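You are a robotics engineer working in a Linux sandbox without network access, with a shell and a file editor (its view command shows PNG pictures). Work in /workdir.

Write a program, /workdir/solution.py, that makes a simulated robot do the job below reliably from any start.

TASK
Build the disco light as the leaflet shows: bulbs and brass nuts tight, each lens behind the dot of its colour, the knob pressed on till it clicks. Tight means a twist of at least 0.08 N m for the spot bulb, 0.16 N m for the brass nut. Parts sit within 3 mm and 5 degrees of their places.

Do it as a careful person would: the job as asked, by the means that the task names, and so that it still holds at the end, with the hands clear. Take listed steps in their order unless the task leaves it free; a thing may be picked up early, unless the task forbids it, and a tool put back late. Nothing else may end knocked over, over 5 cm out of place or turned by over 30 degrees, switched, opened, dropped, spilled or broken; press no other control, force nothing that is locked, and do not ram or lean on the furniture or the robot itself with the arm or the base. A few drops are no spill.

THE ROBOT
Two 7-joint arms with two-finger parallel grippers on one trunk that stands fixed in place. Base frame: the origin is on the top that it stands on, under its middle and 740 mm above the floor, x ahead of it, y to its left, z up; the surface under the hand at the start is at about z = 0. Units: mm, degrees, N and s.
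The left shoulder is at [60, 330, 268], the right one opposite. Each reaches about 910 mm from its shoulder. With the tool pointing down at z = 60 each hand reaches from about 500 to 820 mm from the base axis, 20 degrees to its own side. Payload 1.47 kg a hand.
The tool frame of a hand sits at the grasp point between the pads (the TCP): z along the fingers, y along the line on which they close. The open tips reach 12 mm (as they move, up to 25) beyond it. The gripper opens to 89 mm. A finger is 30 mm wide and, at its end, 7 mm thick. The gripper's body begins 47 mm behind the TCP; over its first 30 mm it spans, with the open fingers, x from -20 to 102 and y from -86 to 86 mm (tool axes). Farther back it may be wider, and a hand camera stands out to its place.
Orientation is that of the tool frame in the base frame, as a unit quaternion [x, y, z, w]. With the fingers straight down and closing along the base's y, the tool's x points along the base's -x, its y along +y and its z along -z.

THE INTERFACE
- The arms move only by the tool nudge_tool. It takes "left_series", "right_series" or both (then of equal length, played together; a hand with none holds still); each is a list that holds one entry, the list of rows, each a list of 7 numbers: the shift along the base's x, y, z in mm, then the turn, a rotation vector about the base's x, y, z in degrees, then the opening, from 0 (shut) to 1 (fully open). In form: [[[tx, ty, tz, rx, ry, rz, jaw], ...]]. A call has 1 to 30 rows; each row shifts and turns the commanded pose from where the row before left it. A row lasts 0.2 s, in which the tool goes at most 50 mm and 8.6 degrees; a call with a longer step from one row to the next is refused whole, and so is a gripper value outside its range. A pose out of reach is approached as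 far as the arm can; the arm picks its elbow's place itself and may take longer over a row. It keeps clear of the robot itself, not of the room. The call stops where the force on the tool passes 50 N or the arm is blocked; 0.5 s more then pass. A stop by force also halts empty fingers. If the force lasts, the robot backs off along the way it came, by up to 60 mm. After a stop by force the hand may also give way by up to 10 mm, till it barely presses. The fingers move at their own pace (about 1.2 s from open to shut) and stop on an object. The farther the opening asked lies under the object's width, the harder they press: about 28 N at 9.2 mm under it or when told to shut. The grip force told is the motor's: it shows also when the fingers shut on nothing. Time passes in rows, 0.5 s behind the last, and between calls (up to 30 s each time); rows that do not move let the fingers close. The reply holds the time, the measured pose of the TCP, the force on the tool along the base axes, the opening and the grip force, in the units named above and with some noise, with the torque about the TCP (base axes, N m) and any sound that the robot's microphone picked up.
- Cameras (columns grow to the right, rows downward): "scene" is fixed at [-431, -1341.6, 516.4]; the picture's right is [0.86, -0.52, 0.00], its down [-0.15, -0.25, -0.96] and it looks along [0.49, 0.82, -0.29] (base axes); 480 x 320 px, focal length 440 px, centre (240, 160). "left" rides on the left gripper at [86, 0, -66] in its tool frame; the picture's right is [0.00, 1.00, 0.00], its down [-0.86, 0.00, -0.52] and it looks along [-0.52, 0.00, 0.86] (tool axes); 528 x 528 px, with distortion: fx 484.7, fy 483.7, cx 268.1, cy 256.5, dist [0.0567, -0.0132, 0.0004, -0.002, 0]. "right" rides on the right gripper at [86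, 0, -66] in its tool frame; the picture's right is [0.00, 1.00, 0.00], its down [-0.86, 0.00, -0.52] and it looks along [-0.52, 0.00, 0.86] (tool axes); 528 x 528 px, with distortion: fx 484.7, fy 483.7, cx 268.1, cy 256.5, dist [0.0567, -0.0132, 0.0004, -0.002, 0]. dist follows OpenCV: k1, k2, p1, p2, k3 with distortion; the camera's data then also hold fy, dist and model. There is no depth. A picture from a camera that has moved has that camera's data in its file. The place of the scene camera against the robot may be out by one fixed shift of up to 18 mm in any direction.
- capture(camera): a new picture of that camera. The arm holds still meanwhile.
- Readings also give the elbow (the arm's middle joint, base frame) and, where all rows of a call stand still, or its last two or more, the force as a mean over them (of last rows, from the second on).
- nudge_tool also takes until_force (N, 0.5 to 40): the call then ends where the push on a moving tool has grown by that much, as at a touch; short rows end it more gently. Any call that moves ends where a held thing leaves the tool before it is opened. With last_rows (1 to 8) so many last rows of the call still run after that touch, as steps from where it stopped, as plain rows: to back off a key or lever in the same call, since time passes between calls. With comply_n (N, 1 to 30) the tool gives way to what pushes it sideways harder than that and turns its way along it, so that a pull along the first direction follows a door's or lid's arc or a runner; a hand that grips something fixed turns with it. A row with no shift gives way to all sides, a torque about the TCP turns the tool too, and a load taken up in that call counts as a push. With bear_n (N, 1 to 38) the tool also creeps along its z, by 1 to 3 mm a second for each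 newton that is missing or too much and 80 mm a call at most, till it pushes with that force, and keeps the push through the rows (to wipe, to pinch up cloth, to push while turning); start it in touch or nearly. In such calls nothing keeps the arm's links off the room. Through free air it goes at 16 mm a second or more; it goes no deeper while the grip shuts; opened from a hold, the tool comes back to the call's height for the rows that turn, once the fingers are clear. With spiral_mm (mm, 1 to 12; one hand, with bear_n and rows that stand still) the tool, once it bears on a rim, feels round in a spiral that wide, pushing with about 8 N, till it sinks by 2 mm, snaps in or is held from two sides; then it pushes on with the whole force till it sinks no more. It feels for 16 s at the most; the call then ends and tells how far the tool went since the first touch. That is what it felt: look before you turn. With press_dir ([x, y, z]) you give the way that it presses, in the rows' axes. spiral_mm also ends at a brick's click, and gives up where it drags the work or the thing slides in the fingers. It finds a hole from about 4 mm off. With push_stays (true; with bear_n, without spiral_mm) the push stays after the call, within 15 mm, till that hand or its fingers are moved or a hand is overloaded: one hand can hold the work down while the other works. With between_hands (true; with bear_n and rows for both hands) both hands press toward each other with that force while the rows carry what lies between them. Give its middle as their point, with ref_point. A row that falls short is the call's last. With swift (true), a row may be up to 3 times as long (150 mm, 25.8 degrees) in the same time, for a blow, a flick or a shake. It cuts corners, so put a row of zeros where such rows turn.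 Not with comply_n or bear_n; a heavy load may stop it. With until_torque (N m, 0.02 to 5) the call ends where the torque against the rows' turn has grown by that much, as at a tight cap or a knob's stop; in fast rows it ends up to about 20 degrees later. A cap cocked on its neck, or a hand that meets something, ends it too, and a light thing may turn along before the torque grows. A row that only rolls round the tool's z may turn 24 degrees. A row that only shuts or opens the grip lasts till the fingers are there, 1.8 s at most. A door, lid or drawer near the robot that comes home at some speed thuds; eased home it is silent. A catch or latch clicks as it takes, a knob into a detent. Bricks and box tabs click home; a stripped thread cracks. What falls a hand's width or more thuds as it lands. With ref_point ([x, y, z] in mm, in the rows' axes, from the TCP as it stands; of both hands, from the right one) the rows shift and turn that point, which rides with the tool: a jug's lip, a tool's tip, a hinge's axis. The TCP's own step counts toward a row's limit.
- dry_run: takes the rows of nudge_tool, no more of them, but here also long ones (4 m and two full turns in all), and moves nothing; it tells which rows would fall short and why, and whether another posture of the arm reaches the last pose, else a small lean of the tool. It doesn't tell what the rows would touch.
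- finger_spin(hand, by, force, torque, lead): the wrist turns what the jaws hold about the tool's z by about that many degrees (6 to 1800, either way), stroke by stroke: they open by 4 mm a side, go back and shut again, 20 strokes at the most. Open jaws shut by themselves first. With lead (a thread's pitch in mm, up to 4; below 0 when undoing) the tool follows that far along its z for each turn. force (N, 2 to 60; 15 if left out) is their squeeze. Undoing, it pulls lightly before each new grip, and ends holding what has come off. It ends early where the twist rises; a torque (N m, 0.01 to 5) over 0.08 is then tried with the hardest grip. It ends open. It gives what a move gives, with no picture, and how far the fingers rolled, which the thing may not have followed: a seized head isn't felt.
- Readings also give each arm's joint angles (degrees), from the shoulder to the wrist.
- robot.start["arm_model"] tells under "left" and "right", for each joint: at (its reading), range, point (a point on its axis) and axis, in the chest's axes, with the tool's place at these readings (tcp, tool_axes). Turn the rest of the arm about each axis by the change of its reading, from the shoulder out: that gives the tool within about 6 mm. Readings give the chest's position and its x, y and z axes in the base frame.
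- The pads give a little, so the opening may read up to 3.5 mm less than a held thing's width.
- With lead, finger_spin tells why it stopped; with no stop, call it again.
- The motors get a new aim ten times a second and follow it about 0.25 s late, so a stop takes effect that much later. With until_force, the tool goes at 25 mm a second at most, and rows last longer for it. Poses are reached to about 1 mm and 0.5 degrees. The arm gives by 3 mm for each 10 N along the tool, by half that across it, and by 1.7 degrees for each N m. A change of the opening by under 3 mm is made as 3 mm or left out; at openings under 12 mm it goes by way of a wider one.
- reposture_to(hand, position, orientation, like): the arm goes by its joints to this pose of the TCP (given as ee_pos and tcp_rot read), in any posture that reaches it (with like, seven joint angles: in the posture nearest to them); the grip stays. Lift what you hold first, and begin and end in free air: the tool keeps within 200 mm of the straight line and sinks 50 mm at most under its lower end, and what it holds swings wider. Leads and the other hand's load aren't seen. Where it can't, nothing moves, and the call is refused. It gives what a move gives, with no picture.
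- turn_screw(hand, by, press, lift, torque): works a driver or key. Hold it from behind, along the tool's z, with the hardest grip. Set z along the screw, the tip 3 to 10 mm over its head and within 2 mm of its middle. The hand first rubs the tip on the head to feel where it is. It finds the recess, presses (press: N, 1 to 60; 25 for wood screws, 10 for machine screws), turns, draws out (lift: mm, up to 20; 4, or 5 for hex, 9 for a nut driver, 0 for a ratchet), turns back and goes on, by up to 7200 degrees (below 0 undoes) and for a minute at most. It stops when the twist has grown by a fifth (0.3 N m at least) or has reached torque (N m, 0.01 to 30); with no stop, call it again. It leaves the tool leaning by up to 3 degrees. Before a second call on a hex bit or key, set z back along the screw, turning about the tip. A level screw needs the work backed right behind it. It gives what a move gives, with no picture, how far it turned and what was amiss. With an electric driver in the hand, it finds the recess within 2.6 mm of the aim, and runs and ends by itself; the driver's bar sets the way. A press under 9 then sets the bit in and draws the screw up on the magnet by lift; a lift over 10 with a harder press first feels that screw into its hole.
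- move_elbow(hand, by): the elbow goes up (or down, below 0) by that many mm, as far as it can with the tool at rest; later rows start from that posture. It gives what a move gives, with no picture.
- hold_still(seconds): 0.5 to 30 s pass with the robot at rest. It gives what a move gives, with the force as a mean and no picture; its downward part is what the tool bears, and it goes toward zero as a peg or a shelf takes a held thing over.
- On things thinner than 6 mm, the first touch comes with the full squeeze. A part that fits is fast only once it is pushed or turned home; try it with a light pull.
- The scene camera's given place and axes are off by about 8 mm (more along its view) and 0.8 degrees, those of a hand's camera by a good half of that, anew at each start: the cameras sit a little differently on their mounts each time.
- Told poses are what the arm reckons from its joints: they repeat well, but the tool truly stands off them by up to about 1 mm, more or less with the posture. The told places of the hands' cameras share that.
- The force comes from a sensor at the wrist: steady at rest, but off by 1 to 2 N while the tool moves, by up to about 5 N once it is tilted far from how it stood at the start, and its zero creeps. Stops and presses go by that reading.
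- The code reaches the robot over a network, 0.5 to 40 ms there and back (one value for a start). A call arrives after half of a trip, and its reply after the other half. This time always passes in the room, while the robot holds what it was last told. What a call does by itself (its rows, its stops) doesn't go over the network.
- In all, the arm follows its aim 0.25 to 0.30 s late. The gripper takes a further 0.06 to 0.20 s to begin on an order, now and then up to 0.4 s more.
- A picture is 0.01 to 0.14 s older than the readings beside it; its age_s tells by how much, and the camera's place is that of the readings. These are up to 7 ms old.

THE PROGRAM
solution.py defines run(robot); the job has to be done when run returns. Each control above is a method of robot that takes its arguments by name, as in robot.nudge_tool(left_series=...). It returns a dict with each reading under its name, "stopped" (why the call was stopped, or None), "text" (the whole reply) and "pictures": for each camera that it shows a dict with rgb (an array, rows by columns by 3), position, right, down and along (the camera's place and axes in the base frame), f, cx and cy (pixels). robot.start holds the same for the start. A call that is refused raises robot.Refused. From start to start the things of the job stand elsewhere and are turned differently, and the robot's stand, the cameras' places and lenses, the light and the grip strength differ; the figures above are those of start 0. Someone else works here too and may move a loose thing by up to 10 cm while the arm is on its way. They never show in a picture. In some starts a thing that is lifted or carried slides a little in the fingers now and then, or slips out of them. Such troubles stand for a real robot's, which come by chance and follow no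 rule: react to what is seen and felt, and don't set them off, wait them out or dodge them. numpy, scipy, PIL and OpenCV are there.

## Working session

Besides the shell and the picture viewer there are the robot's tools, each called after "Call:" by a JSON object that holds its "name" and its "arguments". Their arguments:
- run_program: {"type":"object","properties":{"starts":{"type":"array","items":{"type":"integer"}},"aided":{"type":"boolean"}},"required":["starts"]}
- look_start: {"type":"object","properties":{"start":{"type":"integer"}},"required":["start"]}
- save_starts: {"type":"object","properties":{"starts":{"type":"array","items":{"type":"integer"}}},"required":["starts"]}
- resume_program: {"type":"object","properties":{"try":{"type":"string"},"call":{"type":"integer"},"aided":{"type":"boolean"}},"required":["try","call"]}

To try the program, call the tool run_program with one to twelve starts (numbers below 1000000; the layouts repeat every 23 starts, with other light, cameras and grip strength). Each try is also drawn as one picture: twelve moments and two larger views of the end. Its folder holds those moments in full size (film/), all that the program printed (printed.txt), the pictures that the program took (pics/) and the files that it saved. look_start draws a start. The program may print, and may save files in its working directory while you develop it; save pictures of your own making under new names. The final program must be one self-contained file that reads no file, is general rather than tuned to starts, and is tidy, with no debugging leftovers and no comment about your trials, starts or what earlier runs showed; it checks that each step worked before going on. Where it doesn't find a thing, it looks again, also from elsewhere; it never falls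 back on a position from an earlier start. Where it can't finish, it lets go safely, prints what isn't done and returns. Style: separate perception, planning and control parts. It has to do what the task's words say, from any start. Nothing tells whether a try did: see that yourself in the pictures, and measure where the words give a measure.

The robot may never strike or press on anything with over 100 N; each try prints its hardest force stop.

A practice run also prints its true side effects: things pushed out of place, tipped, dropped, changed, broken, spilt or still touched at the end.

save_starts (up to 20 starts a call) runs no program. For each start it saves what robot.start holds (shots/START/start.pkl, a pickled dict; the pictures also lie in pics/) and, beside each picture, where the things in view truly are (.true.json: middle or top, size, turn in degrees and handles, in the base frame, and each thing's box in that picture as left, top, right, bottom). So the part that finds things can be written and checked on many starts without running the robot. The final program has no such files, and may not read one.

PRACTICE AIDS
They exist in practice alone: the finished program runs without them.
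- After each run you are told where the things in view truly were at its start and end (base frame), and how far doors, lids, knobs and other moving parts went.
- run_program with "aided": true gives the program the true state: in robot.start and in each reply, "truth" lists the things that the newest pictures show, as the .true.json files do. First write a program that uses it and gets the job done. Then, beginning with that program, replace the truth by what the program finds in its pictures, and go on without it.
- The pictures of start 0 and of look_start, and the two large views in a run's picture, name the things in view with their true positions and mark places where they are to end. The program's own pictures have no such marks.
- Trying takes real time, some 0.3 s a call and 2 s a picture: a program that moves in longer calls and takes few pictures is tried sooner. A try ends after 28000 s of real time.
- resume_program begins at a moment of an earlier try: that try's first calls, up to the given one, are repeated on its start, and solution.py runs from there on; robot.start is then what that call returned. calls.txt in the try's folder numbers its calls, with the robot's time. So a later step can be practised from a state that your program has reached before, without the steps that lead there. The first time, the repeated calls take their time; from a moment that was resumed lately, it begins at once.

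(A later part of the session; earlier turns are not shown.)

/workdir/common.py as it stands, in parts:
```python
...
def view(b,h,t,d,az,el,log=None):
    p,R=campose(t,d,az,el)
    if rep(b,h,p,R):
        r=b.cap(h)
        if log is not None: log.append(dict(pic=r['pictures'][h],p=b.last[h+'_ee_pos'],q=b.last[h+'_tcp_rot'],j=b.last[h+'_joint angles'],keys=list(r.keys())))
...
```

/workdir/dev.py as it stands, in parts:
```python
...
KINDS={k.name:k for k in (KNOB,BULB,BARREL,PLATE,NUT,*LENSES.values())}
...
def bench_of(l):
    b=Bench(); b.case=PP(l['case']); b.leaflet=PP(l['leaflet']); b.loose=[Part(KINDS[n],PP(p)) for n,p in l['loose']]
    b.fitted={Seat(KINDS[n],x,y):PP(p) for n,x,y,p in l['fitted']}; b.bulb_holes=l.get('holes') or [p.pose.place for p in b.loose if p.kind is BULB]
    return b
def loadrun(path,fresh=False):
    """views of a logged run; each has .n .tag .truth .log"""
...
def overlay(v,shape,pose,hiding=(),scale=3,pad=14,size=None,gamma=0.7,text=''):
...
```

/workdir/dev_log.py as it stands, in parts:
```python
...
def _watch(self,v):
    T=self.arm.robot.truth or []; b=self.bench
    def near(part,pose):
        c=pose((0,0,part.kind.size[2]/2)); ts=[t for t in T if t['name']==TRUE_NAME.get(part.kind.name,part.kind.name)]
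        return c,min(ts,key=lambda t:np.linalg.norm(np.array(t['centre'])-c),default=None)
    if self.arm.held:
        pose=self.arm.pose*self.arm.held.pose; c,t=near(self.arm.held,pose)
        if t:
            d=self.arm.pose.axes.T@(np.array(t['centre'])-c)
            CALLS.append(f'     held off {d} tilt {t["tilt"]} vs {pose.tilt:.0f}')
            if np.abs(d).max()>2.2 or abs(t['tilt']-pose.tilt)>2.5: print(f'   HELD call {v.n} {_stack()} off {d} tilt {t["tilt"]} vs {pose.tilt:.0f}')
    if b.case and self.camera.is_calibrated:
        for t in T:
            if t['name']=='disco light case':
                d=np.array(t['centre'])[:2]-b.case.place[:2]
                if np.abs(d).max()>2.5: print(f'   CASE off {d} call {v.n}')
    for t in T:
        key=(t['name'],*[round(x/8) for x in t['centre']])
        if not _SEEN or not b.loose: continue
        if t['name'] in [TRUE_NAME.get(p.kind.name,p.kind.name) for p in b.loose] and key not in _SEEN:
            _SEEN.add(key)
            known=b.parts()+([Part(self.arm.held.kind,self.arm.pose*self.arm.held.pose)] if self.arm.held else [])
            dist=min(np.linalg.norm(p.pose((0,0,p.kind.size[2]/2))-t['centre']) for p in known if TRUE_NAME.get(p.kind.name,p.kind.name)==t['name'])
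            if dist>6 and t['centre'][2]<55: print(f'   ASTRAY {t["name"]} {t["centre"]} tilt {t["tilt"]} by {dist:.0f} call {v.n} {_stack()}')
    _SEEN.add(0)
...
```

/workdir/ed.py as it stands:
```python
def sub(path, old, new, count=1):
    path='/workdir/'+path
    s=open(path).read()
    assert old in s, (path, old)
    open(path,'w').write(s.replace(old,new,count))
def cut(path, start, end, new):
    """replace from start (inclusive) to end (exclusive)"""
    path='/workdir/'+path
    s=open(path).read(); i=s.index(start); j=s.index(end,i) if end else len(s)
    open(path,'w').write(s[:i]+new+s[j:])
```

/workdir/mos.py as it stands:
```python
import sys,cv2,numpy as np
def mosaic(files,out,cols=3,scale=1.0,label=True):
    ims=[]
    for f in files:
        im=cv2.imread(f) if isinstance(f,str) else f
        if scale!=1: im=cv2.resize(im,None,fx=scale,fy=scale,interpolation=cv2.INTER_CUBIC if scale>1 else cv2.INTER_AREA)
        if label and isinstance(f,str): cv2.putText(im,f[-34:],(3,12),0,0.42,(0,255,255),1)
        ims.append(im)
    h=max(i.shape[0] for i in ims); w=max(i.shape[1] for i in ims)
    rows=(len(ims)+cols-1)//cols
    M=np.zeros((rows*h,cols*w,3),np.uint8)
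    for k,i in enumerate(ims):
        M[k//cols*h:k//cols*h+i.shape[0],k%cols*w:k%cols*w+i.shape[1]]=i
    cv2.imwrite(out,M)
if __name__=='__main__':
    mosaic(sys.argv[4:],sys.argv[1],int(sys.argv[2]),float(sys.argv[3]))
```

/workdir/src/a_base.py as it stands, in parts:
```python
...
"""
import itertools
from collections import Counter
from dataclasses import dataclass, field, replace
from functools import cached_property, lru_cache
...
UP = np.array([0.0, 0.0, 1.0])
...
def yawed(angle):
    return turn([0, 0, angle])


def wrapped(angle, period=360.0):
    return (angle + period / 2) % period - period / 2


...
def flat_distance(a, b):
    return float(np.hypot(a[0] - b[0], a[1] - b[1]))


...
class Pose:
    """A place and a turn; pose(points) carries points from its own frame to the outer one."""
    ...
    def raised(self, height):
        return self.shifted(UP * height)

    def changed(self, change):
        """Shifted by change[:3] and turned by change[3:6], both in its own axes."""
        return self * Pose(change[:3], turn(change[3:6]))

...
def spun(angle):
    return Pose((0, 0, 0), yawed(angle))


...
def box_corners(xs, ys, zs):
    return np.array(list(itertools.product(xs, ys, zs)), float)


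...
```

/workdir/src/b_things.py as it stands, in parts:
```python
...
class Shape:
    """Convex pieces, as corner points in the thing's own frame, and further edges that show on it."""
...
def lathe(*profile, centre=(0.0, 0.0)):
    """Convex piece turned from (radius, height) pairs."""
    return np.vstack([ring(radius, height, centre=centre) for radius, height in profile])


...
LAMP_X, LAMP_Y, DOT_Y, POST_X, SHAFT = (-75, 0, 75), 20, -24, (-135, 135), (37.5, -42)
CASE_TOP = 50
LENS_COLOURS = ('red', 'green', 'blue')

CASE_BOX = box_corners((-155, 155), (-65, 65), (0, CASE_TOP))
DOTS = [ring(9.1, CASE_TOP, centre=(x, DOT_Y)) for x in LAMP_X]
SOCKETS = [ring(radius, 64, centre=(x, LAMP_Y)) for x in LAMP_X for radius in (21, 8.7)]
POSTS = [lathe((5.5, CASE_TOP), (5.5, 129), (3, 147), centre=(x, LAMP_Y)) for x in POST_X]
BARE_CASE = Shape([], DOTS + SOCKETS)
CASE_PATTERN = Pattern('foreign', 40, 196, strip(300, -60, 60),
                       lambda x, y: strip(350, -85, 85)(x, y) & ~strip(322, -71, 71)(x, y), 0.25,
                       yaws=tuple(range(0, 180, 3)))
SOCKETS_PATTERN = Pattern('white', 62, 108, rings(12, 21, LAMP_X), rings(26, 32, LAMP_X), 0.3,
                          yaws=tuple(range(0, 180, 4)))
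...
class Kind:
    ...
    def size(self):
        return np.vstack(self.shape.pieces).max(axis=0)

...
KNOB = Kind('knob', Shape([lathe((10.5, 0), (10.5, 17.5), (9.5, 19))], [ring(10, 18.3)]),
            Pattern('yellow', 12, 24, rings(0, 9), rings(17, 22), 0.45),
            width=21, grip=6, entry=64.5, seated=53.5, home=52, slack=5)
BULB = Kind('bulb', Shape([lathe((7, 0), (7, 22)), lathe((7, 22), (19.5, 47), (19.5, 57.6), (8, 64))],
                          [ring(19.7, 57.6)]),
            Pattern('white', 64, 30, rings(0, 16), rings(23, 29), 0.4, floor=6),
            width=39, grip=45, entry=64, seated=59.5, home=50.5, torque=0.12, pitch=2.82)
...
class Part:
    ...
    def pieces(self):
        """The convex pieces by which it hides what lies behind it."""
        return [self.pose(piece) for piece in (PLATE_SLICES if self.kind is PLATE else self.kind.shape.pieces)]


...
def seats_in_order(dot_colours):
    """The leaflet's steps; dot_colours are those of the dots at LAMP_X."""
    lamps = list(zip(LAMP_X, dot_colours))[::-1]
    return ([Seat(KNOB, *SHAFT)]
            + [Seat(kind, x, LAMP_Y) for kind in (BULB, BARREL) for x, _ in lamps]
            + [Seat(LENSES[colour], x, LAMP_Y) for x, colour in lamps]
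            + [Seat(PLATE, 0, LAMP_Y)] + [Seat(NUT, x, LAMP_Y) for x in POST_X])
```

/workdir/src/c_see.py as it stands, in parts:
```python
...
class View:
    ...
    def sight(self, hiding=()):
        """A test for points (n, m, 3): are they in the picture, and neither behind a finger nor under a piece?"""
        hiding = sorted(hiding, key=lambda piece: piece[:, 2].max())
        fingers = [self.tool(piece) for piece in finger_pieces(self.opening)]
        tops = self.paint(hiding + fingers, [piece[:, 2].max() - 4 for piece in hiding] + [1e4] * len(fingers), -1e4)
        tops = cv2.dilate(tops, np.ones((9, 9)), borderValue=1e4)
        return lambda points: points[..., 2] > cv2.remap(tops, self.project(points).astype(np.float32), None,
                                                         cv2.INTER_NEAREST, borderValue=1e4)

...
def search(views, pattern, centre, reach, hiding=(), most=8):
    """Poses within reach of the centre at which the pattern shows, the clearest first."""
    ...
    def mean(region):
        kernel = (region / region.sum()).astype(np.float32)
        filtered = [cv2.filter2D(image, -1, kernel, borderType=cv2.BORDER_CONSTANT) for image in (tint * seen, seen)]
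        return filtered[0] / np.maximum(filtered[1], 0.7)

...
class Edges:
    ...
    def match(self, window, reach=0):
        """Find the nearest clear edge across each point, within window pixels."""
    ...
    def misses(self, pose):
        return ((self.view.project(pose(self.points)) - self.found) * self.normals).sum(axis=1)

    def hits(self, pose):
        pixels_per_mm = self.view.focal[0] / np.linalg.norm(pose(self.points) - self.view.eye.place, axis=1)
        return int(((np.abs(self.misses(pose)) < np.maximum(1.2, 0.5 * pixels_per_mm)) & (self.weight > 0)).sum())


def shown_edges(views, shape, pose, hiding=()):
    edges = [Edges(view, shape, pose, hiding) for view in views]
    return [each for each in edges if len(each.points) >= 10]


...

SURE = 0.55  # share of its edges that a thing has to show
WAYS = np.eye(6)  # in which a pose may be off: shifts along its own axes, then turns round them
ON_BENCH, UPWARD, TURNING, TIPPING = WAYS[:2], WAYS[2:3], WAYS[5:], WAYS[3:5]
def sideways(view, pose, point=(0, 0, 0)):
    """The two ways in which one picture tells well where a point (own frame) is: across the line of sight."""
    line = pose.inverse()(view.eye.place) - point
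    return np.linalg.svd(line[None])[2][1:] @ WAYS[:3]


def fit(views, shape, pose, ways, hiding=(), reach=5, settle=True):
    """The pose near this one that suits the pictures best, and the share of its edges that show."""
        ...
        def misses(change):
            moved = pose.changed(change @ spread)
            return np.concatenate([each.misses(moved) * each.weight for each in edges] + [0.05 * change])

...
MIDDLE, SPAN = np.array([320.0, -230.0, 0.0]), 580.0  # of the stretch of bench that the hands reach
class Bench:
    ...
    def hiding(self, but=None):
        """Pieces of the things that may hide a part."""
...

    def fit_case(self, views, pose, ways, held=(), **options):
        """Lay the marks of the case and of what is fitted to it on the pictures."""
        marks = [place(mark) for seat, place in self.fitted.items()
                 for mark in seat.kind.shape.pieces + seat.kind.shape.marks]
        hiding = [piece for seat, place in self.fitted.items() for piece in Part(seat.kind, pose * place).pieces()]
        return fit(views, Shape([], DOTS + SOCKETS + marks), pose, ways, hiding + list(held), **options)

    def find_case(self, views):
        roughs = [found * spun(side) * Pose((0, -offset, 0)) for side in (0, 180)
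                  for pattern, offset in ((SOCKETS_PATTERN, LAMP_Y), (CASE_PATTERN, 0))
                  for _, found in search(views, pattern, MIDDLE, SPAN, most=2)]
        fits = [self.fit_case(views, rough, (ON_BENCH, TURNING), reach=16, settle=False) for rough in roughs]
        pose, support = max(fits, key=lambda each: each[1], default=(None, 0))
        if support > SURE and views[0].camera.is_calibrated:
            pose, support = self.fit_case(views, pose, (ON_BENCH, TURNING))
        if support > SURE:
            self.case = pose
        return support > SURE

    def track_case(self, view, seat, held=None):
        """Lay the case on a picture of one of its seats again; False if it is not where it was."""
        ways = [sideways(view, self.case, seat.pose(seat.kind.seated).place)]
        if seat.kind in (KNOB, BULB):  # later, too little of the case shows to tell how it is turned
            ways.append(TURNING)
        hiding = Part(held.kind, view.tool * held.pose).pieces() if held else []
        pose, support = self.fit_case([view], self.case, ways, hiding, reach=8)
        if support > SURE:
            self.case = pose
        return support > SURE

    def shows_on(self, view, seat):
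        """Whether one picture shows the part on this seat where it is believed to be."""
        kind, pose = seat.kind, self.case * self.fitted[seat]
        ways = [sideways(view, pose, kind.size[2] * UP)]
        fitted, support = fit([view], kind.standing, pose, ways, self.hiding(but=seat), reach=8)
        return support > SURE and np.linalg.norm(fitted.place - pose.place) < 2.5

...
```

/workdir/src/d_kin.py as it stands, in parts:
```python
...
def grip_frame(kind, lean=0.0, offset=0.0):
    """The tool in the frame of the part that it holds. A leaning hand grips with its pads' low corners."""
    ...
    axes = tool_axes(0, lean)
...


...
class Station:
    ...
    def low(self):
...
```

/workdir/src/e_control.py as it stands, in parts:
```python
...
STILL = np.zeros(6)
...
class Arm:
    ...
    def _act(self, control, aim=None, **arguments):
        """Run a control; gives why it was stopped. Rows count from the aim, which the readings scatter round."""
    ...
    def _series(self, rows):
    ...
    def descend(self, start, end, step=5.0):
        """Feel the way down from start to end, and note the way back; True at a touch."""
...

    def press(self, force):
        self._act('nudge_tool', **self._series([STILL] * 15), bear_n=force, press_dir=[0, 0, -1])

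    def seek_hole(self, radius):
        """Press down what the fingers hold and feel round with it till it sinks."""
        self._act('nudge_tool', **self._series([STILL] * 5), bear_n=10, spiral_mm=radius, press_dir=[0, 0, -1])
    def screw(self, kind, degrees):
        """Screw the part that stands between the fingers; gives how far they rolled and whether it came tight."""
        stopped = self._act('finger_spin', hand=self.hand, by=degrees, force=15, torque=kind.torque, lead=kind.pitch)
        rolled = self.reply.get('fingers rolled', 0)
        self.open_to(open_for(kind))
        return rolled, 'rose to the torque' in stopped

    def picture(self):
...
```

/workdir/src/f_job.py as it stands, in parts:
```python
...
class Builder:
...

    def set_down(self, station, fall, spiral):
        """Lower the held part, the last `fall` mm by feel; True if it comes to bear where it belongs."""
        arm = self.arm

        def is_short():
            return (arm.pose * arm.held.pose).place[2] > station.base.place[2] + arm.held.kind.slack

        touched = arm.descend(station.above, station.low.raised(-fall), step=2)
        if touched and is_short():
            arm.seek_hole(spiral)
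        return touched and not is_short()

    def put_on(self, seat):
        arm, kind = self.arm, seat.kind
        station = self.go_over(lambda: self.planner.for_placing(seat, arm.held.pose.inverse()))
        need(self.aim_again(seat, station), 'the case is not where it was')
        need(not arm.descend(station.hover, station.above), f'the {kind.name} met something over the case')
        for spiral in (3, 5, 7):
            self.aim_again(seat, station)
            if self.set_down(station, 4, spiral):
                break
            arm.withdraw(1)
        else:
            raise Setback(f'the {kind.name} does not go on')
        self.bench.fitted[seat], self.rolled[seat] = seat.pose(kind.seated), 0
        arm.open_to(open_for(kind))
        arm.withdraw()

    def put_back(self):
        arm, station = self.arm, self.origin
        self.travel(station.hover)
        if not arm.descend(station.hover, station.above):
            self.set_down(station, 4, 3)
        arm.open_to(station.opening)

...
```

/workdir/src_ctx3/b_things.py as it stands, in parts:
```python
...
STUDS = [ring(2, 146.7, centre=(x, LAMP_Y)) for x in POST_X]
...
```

View /workdir/v/a.png

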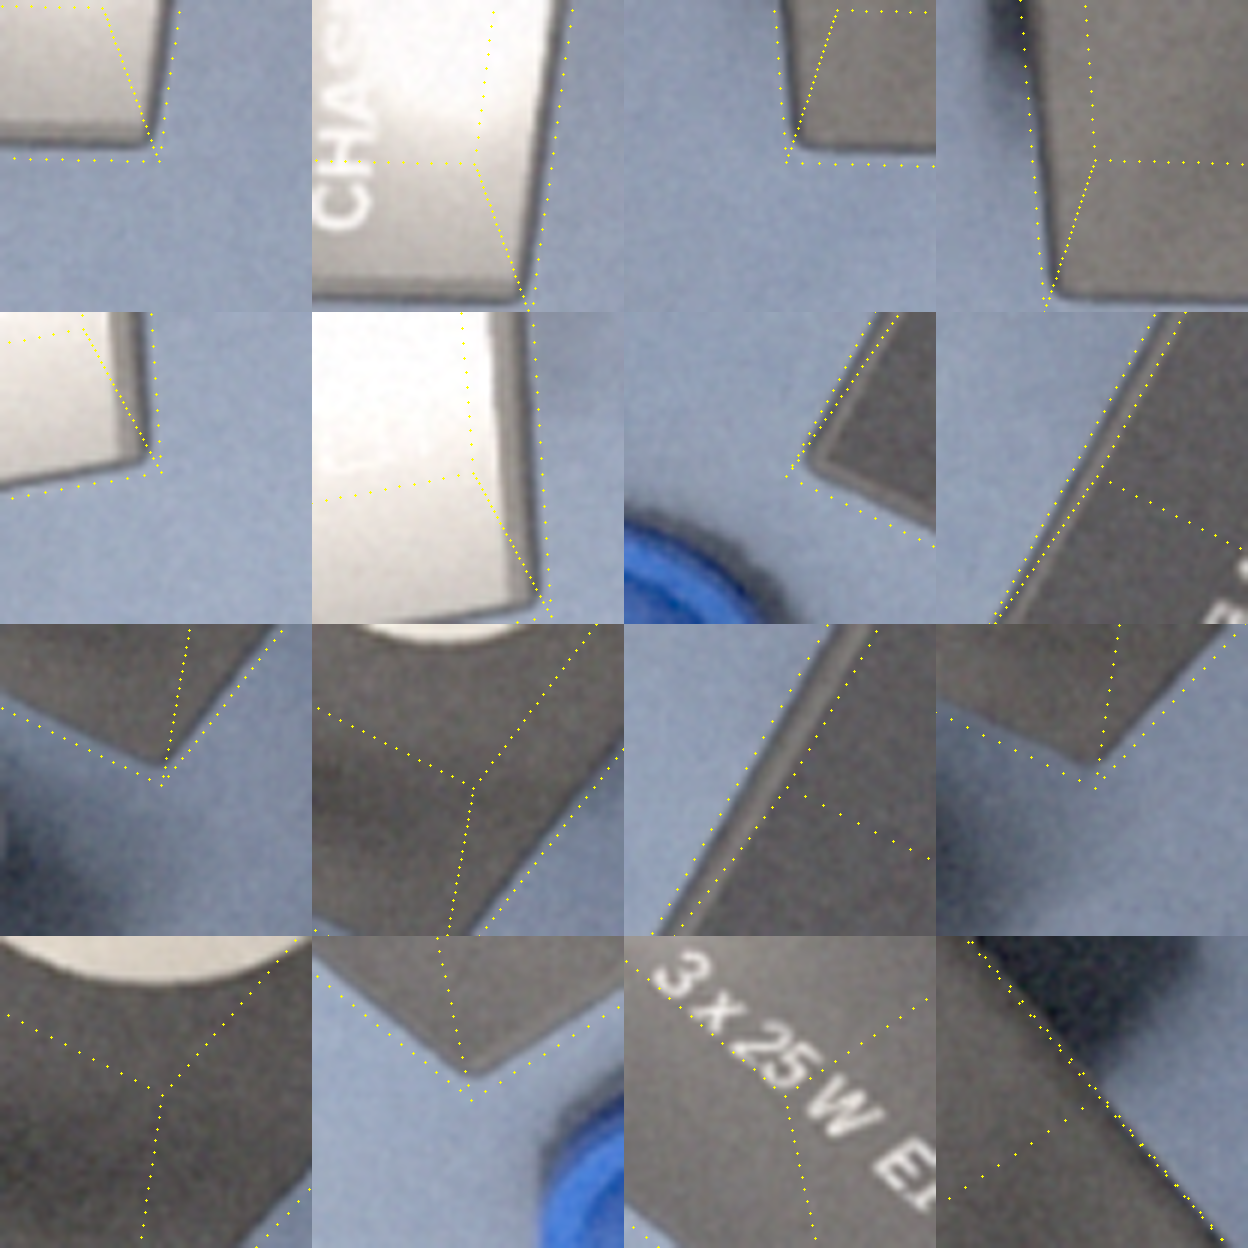

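```bash
cd /workdir && cat > t.py <<'E'
exec(open('dev.py').read())
for r in ('026_start5','026_start10','026_start3'):
  V,cam=loadrun(r); b=bench_of(V[19].log)
  for c in (2,2.5,3,3.5,4):
   for cb in (0,c):
    box=np.vstack([box_corners((-155+c,155-c),(-65+c,65-c),(50,)),box_corners((-155,155),(-65,65),(50-c,cb)),box_corners((-155+cb,155-cb),(-65+cb,65-cb),(0,))])
    E=[e.match(3) for e in shown_edges(V[:18],Shape([box]),b.case)]
    top=np.concatenate([e.misses(b.case)[(e.weight>0)&(e.points[:,2]>45)]*np.sign(((e.spots-e.spots.mean(0))*e.normals).sum(1))[(e.weight>0)&(e.points[:,2]>45)] for e in E])
    bot=np.concatenate([e.misses(b.case)[(e.weight>0)&(e.points[:,2]<5)]*np.sign(((e.spots-e.spots.mean(0))*e.normals).sum(1))[(e.weight>0)&(e.points[:,2]<5)] for e in E])
    print(r,c,cb,'sup %.2f'%(sum(e.hits(b.case) for e in E)/sum(len(e.points) for e in E)),len(top),np.percentile(top,[25,50,75]),len(bot),np.percentile(bot,[25,50,75]))
E
python3 t.py
```

```text
026_start5 2 0 sup 0.70 794 [-0.09  0.1   0.35] 497 [0.5  1.22 2.35]
026_start5 2 2 sup 0.74 794 [-0.09  0.1   0.35] 497 [0.61 1.07 1.89]
026_start5 2.5 0 sup 0.70 791 [-0.33 -0.11  0.11] 497 [0.52 1.23 2.37]
026_start5 2.5 2.5 sup 0.74 791 [-0.32 -0.11  0.11] 498 [0.56 1.02 1.72]
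026_start5 3 0 sup 0.66 798 [-0.71 -0.37 -0.02] 497 [0.53 1.26 2.43]
026_start5 3 3 sup 0.73 798 [-0.72 -0.37 -0.  ] 499 [0.49 0.92 1.51]
026_start5 3.5 0 sup 0.63 798 [-0.98 -0.71 -0.11] 497 [0.52 1.26 2.43]
026_start5 3.5 3.5 sup 0.72 796 [-0.98 -0.71 -0.11] 496 [0.42 0.85 1.32]
026_start5 4 0 sup 0.54 805 [-1.19 -0.87 -0.17] 497 [0.51 1.24 2.39]
026_start5 4 4 sup 0.68 805 [-1.19 -0.88 -0.17] 497 [0.33 0.74 1.14]
026_start10 2 0 sup 0.68 746 [-0.09  0.12  0.43] 534 [0.47 1.05 1.82]
026_start10 2 2 sup 0.72 748 [-0.1   0.12  0.43] 544 [0.42 1.03 1.96]
026_start10 2.5 0 sup 0.68 738 [-0.39 -0.13  0.13] 533 [0.44 1.05 1.8 ]
026_start10 2.5 2.5 sup 0.73 739 [-0.39 -0.14  0.13] 545 [0.39 0.96 1.8 ]
026_start10 3 0 sup 0.65 744 [-0.77 -0.39 -0.02] 537 [0.45 1.03 1.8 ]
026_start10 3 3 sup 0.72 746 [-0.77 -0.39 -0.02] 544 [0.35 0.9  1.63]
026_start10 3.5 0 sup 0.59 744 [-1.02 -0.7  -0.16] 537 [0.45 1.02 1.8 ]
026_start10 3.5 3.5 sup 0.66 746 [-1.03 -0.7  -0.17] 545 [0.3  0.81 1.38]
026_start10 4 0 sup 0.52 746 [-1.23 -0.9  -0.07] 537 [0.46 1.08 1.84]
026_start10 4 4 sup 0.63 748 [-1.23 -0.9  -0.06] 548 [0.26 0.74 1.19]
026_start3 2 0 sup 0.71 814 [-0.15  0.11  0.46] 424 [0.13 1.05 2.27]
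026_start3 2 2 sup 0.72 815 [-0.15  0.11  0.46] 416 [0.15 1.11 1.84]
026_start3 2.5 0 sup 0.69 805 [-0.39 -0.08  0.32] 421 [0.14 1.07 2.29]
026_start3 2.5 2.5 sup 0.72 806 [-0.38 -0.08  0.33] 414 [0.11 1.07 1.71]
026_start3 3 0 sup 0.67 811 [-0.72 -0.28  0.22] 423 [0.13 1.04 2.25]
026_start3 3 3 sup 0.71 812 [-0.72 -0.27  0.21] 414 [0.08 0.98 1.52]
026_start3 3.5 0 sup 0.62 806 [-1.   -0.55  0.11] 423 [0.11 1.03 2.25]
026_start3 3.5 3.5 sup 0.69 807 [-1.   -0.55  0.12] 416 [0.03 0.86 1.3 ]
026_start3 4 0 sup 0.51 815 [-1.26 -0.81  0.13] 426 [0.13 1.02 2.23]
026_start3 4 4 sup 0.61 815 [-1.26 -0.82  0.13] 413 [-0.02  0.75  1.12]
```

```bash
cd /workdir && python3 - <<'E'
from ed import *
sub('src/b_things.py','''CASE_BOX = box_corners((-155, 155), (-65, 65), (0, CASE_TOP))
''','''CASE_BOX = np.vstack([box_corners((-155, 155), (-65, 65), (6, CASE_TOP - 2.2)),
                      box_corners((-152.8, 152.8), (-62.8, 62.8), (4, CASE_TOP))])
''')
sub('src/b_things.py','''BARE_CASE =''','''STUDS = [lathe((2.9, 134), (2.9, 146), (2, 147), centre=(x, LAMP_Y)) for x in POST_X]
BARE_CASE =''')
sub('src/c_see.py','piece[:, 2].max() - 4 for','piece[:, 2].max() - 4.5 for')
sub('src/c_see.py','Shape([], DOTS + SOCKETS + marks)','Shape([CASE_BOX], DOTS + SOCKETS + STUDS + marks)')
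E
cat > t4.py <<'E'
exec(open('dev.py').read())
import collections
IM=[];R=collections.defaultdict(list); rng=np.random.default_rng(0)
for r in sys.argv[1:]:
    V,cam=loadrun(r); case=None
    for i,v in enumerate(V):
        b=bench_of(v.log)
        if v.tag.startswith('put_on') and v.held or (v.tag=='' and not v.held and len(b.fitted)>len(V[i-1].log['fitted'])):
            b.case=case or b.case
            near=V[i-1].tag.startswith('put_on') and V[i-1].held
            seats=seats_in_order(LENS_COLOURS); seat=seats[len(b.fitted)] if v.held else list(b.fitted)[-1]
            k=seat.kind
            if not v.held:
                pose=b.case*b.fitted[seat]
                q,sq=fit([v],k.standing,pose,[sideways(v,pose,k.size[2]*UP)],b.hiding(but=seat),reach=8)
                R[(k.name[-4:],'after')].append([sq,np.linalg.norm(q.place-pose.place)])
                if sq<0.62: IM.append(overlay(v,k.standing,q,b.hiding(but=seat),size=400,text=f'{r} {v.n} {sq:.2f}'))
                continue
            hid=Part(v.held.kind,v.tool*v.held.pose).pieces()
            ways=[sideways(v,b.case,seat.pose(k.seated).place)]+([TURNING] if k in (KNOB,BULB) else [])
            p,s=b.fit_case([v],b.case,ways,hid,reach=8)
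            a=rng.uniform(0,360); w=b.case.changed((*(yawed(a)@(rng.uniform(10,60),0,0)),0,0,rng.uniform(-8,8)))
            _,sw=b.fit_case([v],w,ways,hid,reach=8)
            t=[t for t in v.truth if t['name']=='disco light case'][0]
            out=[s,sw,np.linalg.norm(p.place-b.case.place),flat_distance(p.place,t['centre']),p.place[2],wrapped(p.yaw-t['yaw'])]
            if s>SURE and out[2]<3: case=b.case=p
            R[(k.name[-4:],'near' if near else 'hover')].append(out)
print('support wrong shift err z yaw')
for k,a in sorted(R.items()):
    a=np.array(a); print(f'{str(k):20}',len(a),' '.join(f'{lo:5.2f}..{hi:5.2f}' for j,(lo,hi) in enumerate(zip(a.min(0),a.max(0)))))
print(len(IM)); IM and mosaic(IM[:9],'v/a.png',3,1)
E
OMP_NUM_THREADS=1 python3 t4.py $(ls runs | grep -E '^02[16]_')
```

```text
support wrong shift err z yaw
('bulb', 'after')    33  0.94.. 0.98  0.06.. 1.03
('bulb', 'hover')    33  0.80.. 0.97  0.10.. 0.21  0.02.. 0.61  0.22.. 1.29 -0.33.. 0.17  0.01.. 0.48
('bulb', 'near')     33  0.71.. 0.97  0.06.. 0.23  0.04.. 0.48  0.08.. 1.40 -0.44.. 0.23 -0.09.. 0.57
('knob', 'after')    7  0.85.. 0.95  0.02.. 0.52
('knob', 'hover')    11  0.85.. 0.97  0.09.. 0.28  0.12.. 0.30  0.21.. 1.10 -0.19.. 0.03  0.02.. 0.53
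('knob', 'near')     11  0.73.. 0.84  0.05.. 0.31  0.02.. 0.37  0.40.. 1.19 -0.29.. 0.14 -0.08.. 0.79
('late', 'after')    10  0.77.. 1.00  0.14.. 1.34
('late', 'hover')    10  0.64.. 0.80  0.11.. 0.32  0.40.. 1.67  0.22.. 1.73 -0.60.. 0.36 -0.70.. 0.39
('late', 'near')     10  0.60.. 0.79  0.14.. 0.37  0.10.. 1.01  0.26.. 1.75 -0.63.. 0.29 -0.70.. 0.39
('lens', 'after')    30  0.75.. 0.97  0.13.. 1.46
('lens', 'hover')    30  0.64.. 0.97  0.13.. 0.26  0.07.. 0.73  0.19.. 1.49 -0.55.. 0.29 -0.70.. 0.39
('lens', 'near')     30  0.66.. 0.87  0.09.. 0.25  0.10.. 0.63  0.08.. 1.53 -0.57.. 0.22 -0.70.. 0.39
('nut', 'after')     15  0.85.. 0.98  0.26.. 1.45
('nut', 'hover')     18  0.53.. 0.96  0.09.. 0.29  0.34.. 1.76  0.13.. 1.48 -0.53.. 0.59 -0.70.. 0.39
('nut', 'near')      18  0.67.. 0.94  0.11.. 0.40  0.06.. 0.95  0.05.. 1.35 -0.44.. 0.98 -0.70.. 0.39
('rrel', 'after')    31  0.84.. 0.97  0.06.. 1.16
('rrel', 'hover')    32  0.73.. 0.92  0.11.. 0.45  0.10.. 1.11  0.08.. 1.49 -0.44.. 0.33 -0.70.. 0.41
('rrel', 'near')     32  0.59.. 0.89  0.11.. 0.34  0.11.. 0.83  0.07.. 1.25 -0.40.. 0.37 -0.70.. 0.41
0
```

```bash
cd /workdir && python3 - <<'E'
from ed import *
cut('src/c_see.py','    def track_case(self','    def shows_on','''    def track_case(self, view, seat, held):
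        """Lay the case on a picture of one of its seats again; False if it is not where it was."""
        spot = seat.pose(seat.kind.seated).place
        pose, support = self.fit_case([view], self.case, (sideways(view, self.case, spot), TURNING),
                                      Part(held.kind, view.tool * held.pose).pieces(), reach=8)
        is_there = support > LIKELY and np.linalg.norm(pose(spot) - self.case(spot)) < 4
        if is_there:
            self.case = pose
        return is_there

''')
sub('src/c_see.py','''SURE = 0.55  # share of its edges that a thing has to show
''','''SURE, LIKELY = 0.55, 0.45  # share of its edges that a thing has to show: to be found, and to be where it was
''')
sub('t4.py','+([TURNING] if k in (KNOB,BULB) else [])','+[TURNING]')
sub('t4.py','wrapped(p.yaw-t[\'yaw\'])]','wrapped(p.yaw-b.case.yaw)]')
E
OMP_NUM_THREADS=1 python3 t4.py $(ls runs | grep -E '^02[16]_') | grep -v after
cat > t9.py <<'E'
exec(open('dev.py').read())
# find_case / check_seat on every later survey of these runs
def surveys(V):
    G=[];cur=[]
    for v in V:
        if v.tag.startswith('survey'):
            cur.append(v)
            if len(cur)==11: G.append(cur); cur=[]
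        else: cur=[]
    return G
if __name__=='__main__':
 for r in sys.argv[1:]:
    V,cam=loadrun(r); cam.is_calibrated=True
    for views in surveys(V)[:4]:
        b=bench_of(views[0].log); t=[t for v in views for t in v.truth if t['name']=='disco light case'][0]
        t0=time.time(); out=[]
        for pattern,offset in ((SOCKETS_PATTERN, LAMP_Y), (CASE_PATTERN, 0)):
            for sc,f in search(views,pattern,MIDDLE,SPAN,most=2):
                for side in (0,180):
                    rough=f*spun(side)*Pose((0,-offset,0)); p,s=b.fit_case(views,rough,(ON_BENCH,TURNING),reach=16,settle=False)
                    p,s2=b.fit_case(views,p,(ON_BENCH,TURNING))
                    out.append(f"{'SC'[offset==0]} {sc:.2f} d{flat_distance(rough.place,t['centre']):.0f}/{wrapped(rough.yaw-t['yaw']):.0f} s{s:.2f}/{s2:.2f} d{flat_distance(p.place,t['centre']):.1f}")
        print(r,views[0].n,len(b.fitted),f'{time.time()-t0:.0f}s',*out,sep='\n    ' if 0 else ' | ')
E
OMP_NUM_THREADS=1 python3 t9.py 026_start5 026_start10 026_start0
```

```text
support wrong shift err z yaw
('bulb', 'hover')    33  0.80.. 0.97  0.10.. 0.21  0.02.. 0.61  0.22.. 1.29 -0.33.. 0.17 -0.33.. 0.18
('bulb', 'near')     33  0.71.. 0.97  0.06.. 0.23  0.04.. 0.48  0.08.. 1.40 -0.44.. 0.23 -0.22.. 0.15
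('knob', 'hover')    11  0.85.. 0.97  0.09.. 0.28  0.12.. 0.30  0.21.. 1.10 -0.19.. 0.03 -0.17.. 0.13
('knob', 'near')     11  0.73.. 0.84  0.05.. 0.31  0.02.. 0.37  0.40.. 1.19 -0.29.. 0.14 -0.13.. 0.32
('late', 'hover')    10  0.68.. 0.81  0.14.. 0.34  0.12.. 1.15  0.40.. 1.56 -0.62.. 0.37 -0.56.. 0.56
('late', 'near')     10  0.59.. 0.83  0.15.. 0.41  0.10.. 0.76  0.09.. 1.79 -0.66.. 0.23 -0.19.. 0.33
('lens', 'hover')    30  0.66.. 0.97  0.13.. 0.28  0.04.. 0.71  0.10.. 1.51 -0.54.. 0.32 -0.61.. 0.64
('lens', 'near')     30  0.67.. 0.89  0.10.. 0.28  0.06.. 0.72  0.10.. 1.65 -0.59.. 0.23 -0.28.. 0.40
('nut', 'hover')     18  0.65.. 0.94  0.10.. 0.27  0.29.. 1.70  0.14.. 2.10 -0.70.. 0.52 -1.12.. 0.55
('nut', 'near')      18  0.66.. 0.93  0.12.. 0.40  0.06.. 1.02  0.25.. 1.84 -0.76.. 0.55 -0.37.. 0.58
('rrel', 'hover')    32  0.76.. 0.92  0.10.. 0.45  0.05.. 1.11  0.08.. 1.49 -0.42.. 0.33 -0.18.. 0.34
('rrel', 'near')     32  0.70.. 0.92  0.10.. 0.36  0.08.. 0.80  0.08.. 1.25 -0.43.. 0.32 -0.21.. 0.26
1
026_start5 | 6 | 0 | 10s | S 0.90 d39/179 s0.65/0.58 d39.2 | S 0.90 d1/-1 s0.97/0.92 d1.1 | S 0.62 d85/179 s0.45/0.37 d85.2 | S 0.62 d76/-1 s0.66/0.59 d75.7 | C 0.73 d540/163 s0.42/0.25 d561.1 | C 0.73 d540/-17 s0.31/0.19 d562.7 | C 0.71 d5/-179 s0.69/0.54 d1.1 | C 0.71 d5/1 s0.97/0.92 d1.1
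026_start5 | 83 | 1 | 10s | S 0.91 d39/179 s0.66/0.55 d39.3 | S 0.91 d1/-1 s0.97/0.91 d0.9 | S 0.61 d85/179 s0.47/0.35 d85.1 | S 0.61 d76/-1 s0.64/0.56 d75.5 | C 0.77 d5/-179 s0.57/0.44 d1.0 | C 0.77 d5/1 s0.97/0.91 d0.9 | C 0.73 d534/172 s0.13/0.19 d543.1 | C 0.73 d534/-8 s0.27/0.21 d556.8
026_start5 | 516 | 12 | 12s | C 0.75 d455/157 s0.10/0.08 d429.0 | C 0.75 d455/-23 s0.09/0.04 d429.0 | C 0.64 d514/175 s0.12/0.04 d482.6 | C 0.64 d514/-5 s0.16/0.07 d482.8
026_start5 | 542 | 12 | 15s | S 0.33 d267/-141 s0.39/0.19 d256.3 | S 0.33 d238/39 s0.43/0.15 d225.0 | C 0.74 d538/172 s0.30/0.21 d550.4 | C 0.74 d538/-8 s0.35/0.21 d538.4 | C 0.74 d547/169 s0.09/0.06 d519.3 | C 0.74 d547/-11 s0.14/0.03 d527.9
026_start10 | 5 | 0 | 12s | S 0.88 d40/179 s0.65/0.56 d39.9 | S 0.88 d1/-1 s0.96/0.89 d0.3 | S 0.61 d85/179 s0.48/0.38 d84.7 | S 0.61 d75/-1 s0.69/0.60 d74.7 | C 0.73 d530/-174 s0.36/0.26 d543.8 | C 0.73 d530/6 s0.27/0.24 d539.2 | C 0.72 d6/-180 s0.63/0.46 d0.4 | C 0.72 d6/0 s0.96/0.89 d0.3
026_start10 | 81 | 1 | 12s | S 0.92 d40/179 s0.62/0.49 d40.0 | S 0.92 d1/-1 s0.95/0.86 d0.4 | S 0.62 d85/179 s0.45/0.32 d84.6 | S 0.62 d75/-1 s0.61/0.50 d74.6 | C 0.74 d6/-180 s0.57/0.40 d0.6 | C 0.74 d6/0 s0.95/0.86 d0.4 | C 0.71 d551/-168 s0.23/0.19 d562.9 | C 0.71 d551/12 s0.28/0.17 d558.7
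026_start10 | 514 | 13 | 13s | C 0.72 d470/177 s0.08/0.04 d441.7 | C 0.72 d470/-3 s0.20/0.11 d471.8 | C 0.61 d4/-180 s0.43/0.30 d0.5 | C 0.61 d4/0 s0.92/0.82 d0.4
026_start10 | 541 | 12 | 14s | S 0.32 d328/-129 s0.40/0.16 d352.0 | S 0.32 d365/51 s0.31/0.12 d368.0 | C 0.73 d567/-171 s0.42/0.19 d568.8 | C 0.73 d567/9 s0.31/0.23 d571.9 | C 0.69 d512/-159 s0.26/0.18 d523.9 | C 0.69 d512/21 s0.11/0.03 d483.5
026_start0 | 6 | 0 | 9s | S 0.92 d40/179 s0.61/0.46 d40.9 | S 0.92 d0/-1 s0.98/0.88 d0.8 | S 0.62 d85/179 s0.47/0.29 d85.8 | S 0.62 d74/-1 s0.73/0.60 d75.5 | C 0.71 d494/177 s0.42/0.25 d505.4 | C 0.71 d494/-3 s0.35/0.22 d504.6 | C 0.66 d382/-180 s0.57/0.30 d396.1 | C 0.66 d382/0 s0.44/0.21 d396.7
026_start0 | 84 | 1 | 11s | S 0.95 d39/179 s0.63/0.54 d39.9 | S 0.95 d1/-1 s0.98/0.91 d0.5 | S 0.65 d86/179 s0.46/0.34 d85.3 | S 0.65 d76/-1 s0.70/0.59 d75.4 | C 0.77 d467/-174 s0.06/0.03 d450.8 | C 0.77 d467/6 s0.08/0.04 d436.4 | C 0.73 d3/-180 s0.61/0.46 d0.7 | C 0.73 d3/0 s0.98/0.91 d0.5
026_start0 | 260 | 4 | 11s | S 0.38 d407/-177 s0.24/0.12 d381.8 | S 0.38 d406/3 s0.25/0.13 d379.8 | S 0.37 d15/-177 s0.70/0.45 d14.7 | S 0.37 d25/3 s0.85/0.82 d0.5 | C 0.74 d487/-165 s0.10/0.13 d465.2 | C 0.74 d487/15 s0.11/0.11 d463.7 | C 0.72 d502/-180 s0.24/0.16 d499.2 | C 0.72 d502/0 s0.23/0.14 d500.3
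```

```bash
cd /workdir && python3 - <<'E'
from ed import *
sub('src/c_see.py','''        pose, support = self.fit_case([view], self.case, (sideways(view, self.case, spot), TURNING),
                                      Part(held.kind, view.tool * held.pose).pieces(), reach=8)
''','''        ways = [sideways(view, self.case, spot)]
        if seat.kind in (KNOB, BULB):  # later, too little of the case itself shows to tell how it is turned
            ways.append(TURNING)
        hiding = Part(held.kind, view.tool * held.pose).pieces()
        pose, support = self.fit_case([view], self.case, ways, hiding, reach=8)
''')
cut('src/c_see.py','''        roughs = [found * spun(side)''','''        fits = [self.fit_case''','''        """Look for the bare case by its sockets, and later by its outline near where it stood."""
        if self.fitted:
            peaks = search(views, CASE_PATTERN, self.case.place, 160, most=2)
            roughs = [self.case] + [found * spun(side) for _, found in peaks for side in (0, 180)]
        else:
            peaks = search(views, SOCKETS_PATTERN, MIDDLE, SPAN, most=2)
            roughs = [found * spun(side) * Pose((0, -LAMP_Y, 0)) for _, found in peaks for side in (0, 180)]
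''')
# control fixes
sub('src/e_control.py','''    def press(self, force):
        self._act('nudge_tool', **self._series([STILL] * 15), bear_n=force, press_dir=[0, 0, -1])
''','''    def press(self, force):
        """Push straight down for a while, then ease off."""
        self._act('nudge_tool', **self._series([STILL] * 15), bear_n=force, press_dir=[0, 0, -1])
        self._act('nudge_tool', **self._series([np.r_[UP * 0.2 * force, 0, 0, 0]] * 2))
''')
sub('src/e_control.py','''        return rolled, 'rose to the torque' in stopped
''','''        slipping = re.search(r'slip, at about ([\\d.]+)', stopped)
        return rolled, 'rose to the torque' in stopped or bool(slipping) and float(slipping[1]) > 0.8 * kind.torque
''')
sub('src/a_base.py','import itertools\n','import itertools\nimport re\n')
sub('src/f_job.py','''        def is_short():
            return (arm.pose * arm.held.pose).place[2] > station.base.place[2] + arm.held.kind.slack

        touched = arm.descend(station.above, station.low.raised(-fall), step=2)
        if touched and is_short():
            arm.seek_hole(spiral)
        return touched and not is_short()
''','''        def is_down():
            return abs((arm.pose * arm.held.pose).place[2] - station.base.place[2]) < arm.held.kind.slack

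        touched = arm.descend(station.above, station.low.raised(-4), step=2)
        if touched and not is_down():
            arm.seek_hole(spiral)
        return touched and is_down()
''')
sub('src/f_job.py','''    def set_down(self, station, fall, spiral):
        """Lower the held part, the last `fall` mm by feel; True if it comes to bear where it belongs."""''','''    def set_down(self, station, spiral=3):
        """Lower the held part by feel; True if it comes to bear at the height where it belongs."""''')
sub('src/f_job.py','self.set_down(station, 4, spiral)','self.set_down(station, spiral)')
sub('src/f_job.py','self.set_down(station, 4, 3)','self.set_down(station)')
E
sed -n '/491 capture/,/SETBACK/p' runs/026_start10/spy.txt | cut -c1-260; cat > t.py <<'E'
exec(open('dev.py').read())
import re,collections
# heights at which parts were let go, relative to seated
D=collections.defaultdict(list)
for f in glob.glob('runs/026_*/spy.txt'):
    L=open(f).read().split('\n'); name=None
    for i,l in enumerate(L):
        if l.startswith('--'): name=l.split(' x=')[0][3:]
        if 'put_on>open_to' in l:
            z=float(re.search(r'p=\[[^,]+, [^,]+, ([^\]]+)\]',l)[1]); sp=sum('seek_hole' in x for x in L[i-8:i])
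            st=[x for x in L[i-22:i] if 'station' in x][-1]; lean=float(re.search(r'lean (\S+)',st)[1]); k=KINDS[name]
            if abs(lean)<1: D[name[-4:]].append((round(z-grip_frame(k).place[2]-k.seated,1),sp))
            else: D[name[-4:]].append((round(z-grip_frame(k,lean).place[2]-k.seated,1),sp,lean))
for k,v in D.items(): print(k,v)
E
python3 t.py
```

```text
491 capture put_on>aim_again>look
     held off [-0.42 -0.03 -0.04] tilt 0 vs 0
     hold [-0.    0.   -0.05 -0.   -0.    0.  ]
492 t=1100.3 nudge put_on>set_down>descend>move p=[327.7, -399.4, 186.5] F=[-1.4, -0.6, -0.4] w=23.0 g=21.1 q=[-16, -18, -1, 141, 2, 78, 6]  
493 t=1102.5 nudge put_on>set_down>descend>feel p=[327.8, -399.8, 175.1] F=[-1.5, -0.6, 0.8] w=23.0 g=22.0 q=[-16, -17, -1, 142, 2, 75, 6]  stopped in row 9 (right hand): the force on the tool changed by as much as was asked; the commanded pose now lies on the
494 t=1111.9 nudge put_on>set_down>seek_hole p=[320.2, -396.3, 174.6] F=[-1.2, -1.2, 6.6] w=23.0 g=21.6 q=[-15, -19, -1, 144, 2, 75, 4]  
495 t=1112.7 nudge put_on>withdraw>move p=[318.8, -395.7, 182.5] F=[-1.3, -0.6, -0.6] w=23.0 g=21.9 q=[-15, -20, -1, 143, 2, 77, 4]  
496 capture put_on>aim_again>look
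     held off [-0.63 -0.    0.1 ] tilt 2 vs 0
     hold [-0.    0.    0.45 -0.   -0.    0.  ]
497 t=1113.6 nudge put_on>set_down>descend>move p=[327.3, -400.8, 183.4] F=[-1.1, -0.5, -0.5] w=23.0 g=22.1 q=[-16, -18, -1, 141, 2, 77, 6]  
498 t=1115.7 nudge put_on>set_down>descend>feel p=[328.3, -400.6, 174.6] F=[-1.2, -0.3, 0.8] w=23.0 g=21.5 q=[-16, -17, -1, 142, 2, 76, 6]  stopped in row 8 (right hand): the force on the tool changed by as much as was asked; the commanded pose now lies on the
499 t=1127.3 nudge put_on>set_down>seek_hole p=[315.2, -402.5, 166.1] F=[-1.6, -0.3, 1.6] w=23.0 g=21.6 q=[-16, -19, -2, 145, 2, 74, 6]  stopped in row 5 (right hand): it sank and bears again, or is held from two sides; the commanded pose is now the measured o
500 t=1128.5 nudge put_on>open_to p=[315.2, -402.5, 166.0] F=[-1.2, -0.2, 0.0] w=33.6 g=0.1 q=[-16, -19, -2, 145, 2, 74, 6]  
501 t=1129.3 nudge put_on>withdraw>move p=[315.8, -403.1, 185.5] F=[-1.2, -0.5, -0.1] w=33.6 g=0.0 q=[-16, -20, -2, 143, 2, 78, 6]  
502 t=1130.5 nudge put_on>withdraw>move p=[341.9, -414.1, 265.8] F=[-1.3, -0.4, -0.2] w=33.6 g=0.0 q=[-16, -18, -2, 128, 1, 91, 6]  
503 t=1131.3 nudge screw_down>open_to p=[342.1, -414.6, 265.7] F=[-1.4, -0.7, -0.3] w=33.6 g=0.1 q=[-16, -18, -2, 127, 1, 91, 6]  
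504 t=1133.9 repos screw_down>go_over>travel>swing p=[329.2, -401.4, 282.6] F=[-1.3, -0.7, -0.1] w=33.6 g=0.1 q=[-14, -40, -1, 142, -1, 78, -65]  
505 dry screw_down>go_over>reaches every row is in reach
     station [ 329.77 -401.37  138.33] lean 0 spin 330 cost 20
506 t=1138.1 nudge screw_down>descend>feel p=[329.6, -401.3, 197.3] F=[-1.2, -0.8, 0.0] w=33.6 g=0.0 q=[-13, -38, -2, 155, -1, 63, -65]  
507 t=1140.2 nudge screw_down>descend>feel p=[330.2, -401.3, 174.2] F=[-1.7, -0.8, 1.2] w=33.6 g=0.2 q=[-13, -36, -2, 158, -1, 58, -64]  stopped in row 7 (right hand): the force on the tool changed by as much as was asked; the commanded pose now lies on the ro
   SETBACK ('the hand met something on its way to the nut',) screw_down call 507
knob [(np.float64(-0.9), 1, 27.0), (np.float64(-2.9), 1, 10.0), (np.float64(-0.2), 0, 25.0), (np.float64(-0.2), 0, 27.0), (np.float64(-1.5), 1, 10.0), (np.float64(-1.0), 0, 25.0)]
bulb [(np.float64(-0.5), 0), (np.float64(-0.1), 0), (np.float64(-0.2), 0), (np.float64(-0.5), 0), (np.float64(-1.1), 0), (np.float64(-0.3), 0), (np.float64(-1.0), 0), (np.float64(-0.4), 0), (np.float64(-0.1), 0, 10.0), (np.float64(-1.1), 0, 10.0), (np.float64(-0.9), 0), (np.float64(-1.1), 0), (np.float64(-0.3), 0), (np.float64(8.8), 0), (np.float64(-0.2), 0), (np.float64(-1.3), 0), (np.float64(-0.7), 0), (np.float64(0.2), 0)]
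rrel [(np.float64(1.0), 0), (np.float64(0.6), 0), (np.float64(0.5), 0), (np.float64(-0.2), 0), (np.float64(0.5), 0), (np.float64(-0.1), 0), (np.float64(-0.2), 0), (np.float64(0.2), 0), (np.float64(0.3), 0), (np.float64(-0.6), 0, 10.0), (np.float64(0.6), 0), (np.float64(0.1), 0), (np.float64(0.3), 0), (np.float64(0.2), 0), (np.float64(0.4), 0), (np.float64(0.5), 0), (np.float64(0.5), 0), (np.float64(1.0), 0)]
lens [(np.float64(-0.5), 0), (np.float64(-0.1), 0), (np.float64(-0.4), 0), (np.float64(-0.6), 0), (np.float64(0.3), 0, 27.0), (np.float64(0.2), 0), (np.float64(-0.2), 0), (np.float64(-0.4), 0), (np.float64(0.1), 0), (np.float64(0.5), 0, 10.0), (np.float64(0.0), 0), (np.float64(0.7), 0), (np.float64(0.5), 0), (np.float64(-0.0), 0, 27.0), (np.float64(-0.3), 0), (np.float64(5.8), 0), (np.float64(-0.6), 0), (np.float64(-0.4), 0)]
late [(np.float64(-0.5), 1), (np.float64(-0.9), 1), (np.float64(-2.1), 1), (np.float64(0.3), 0), (np.float64(5.6), 0), (np.float64(-1.0), 1)]
nut [(np.float64(-1.3), 0, 10.0), (np.float64(-0.2), 0, 20.0), (np.float64(-2.4), 1, 10.0), (np.float64(-1.9), 1, 27.0), (np.float64(-0.8), 0), (np.float64(-6.6), 2, 20.0), (np.float64(-1.5), 0, 20.0), (np.float64(-1.2), 0, 20.0), (np.float64(-1.2), 0), (np.float64(-2.1), 0, 10.0), (np.float64(-1.9), 1, 27.0)]
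```

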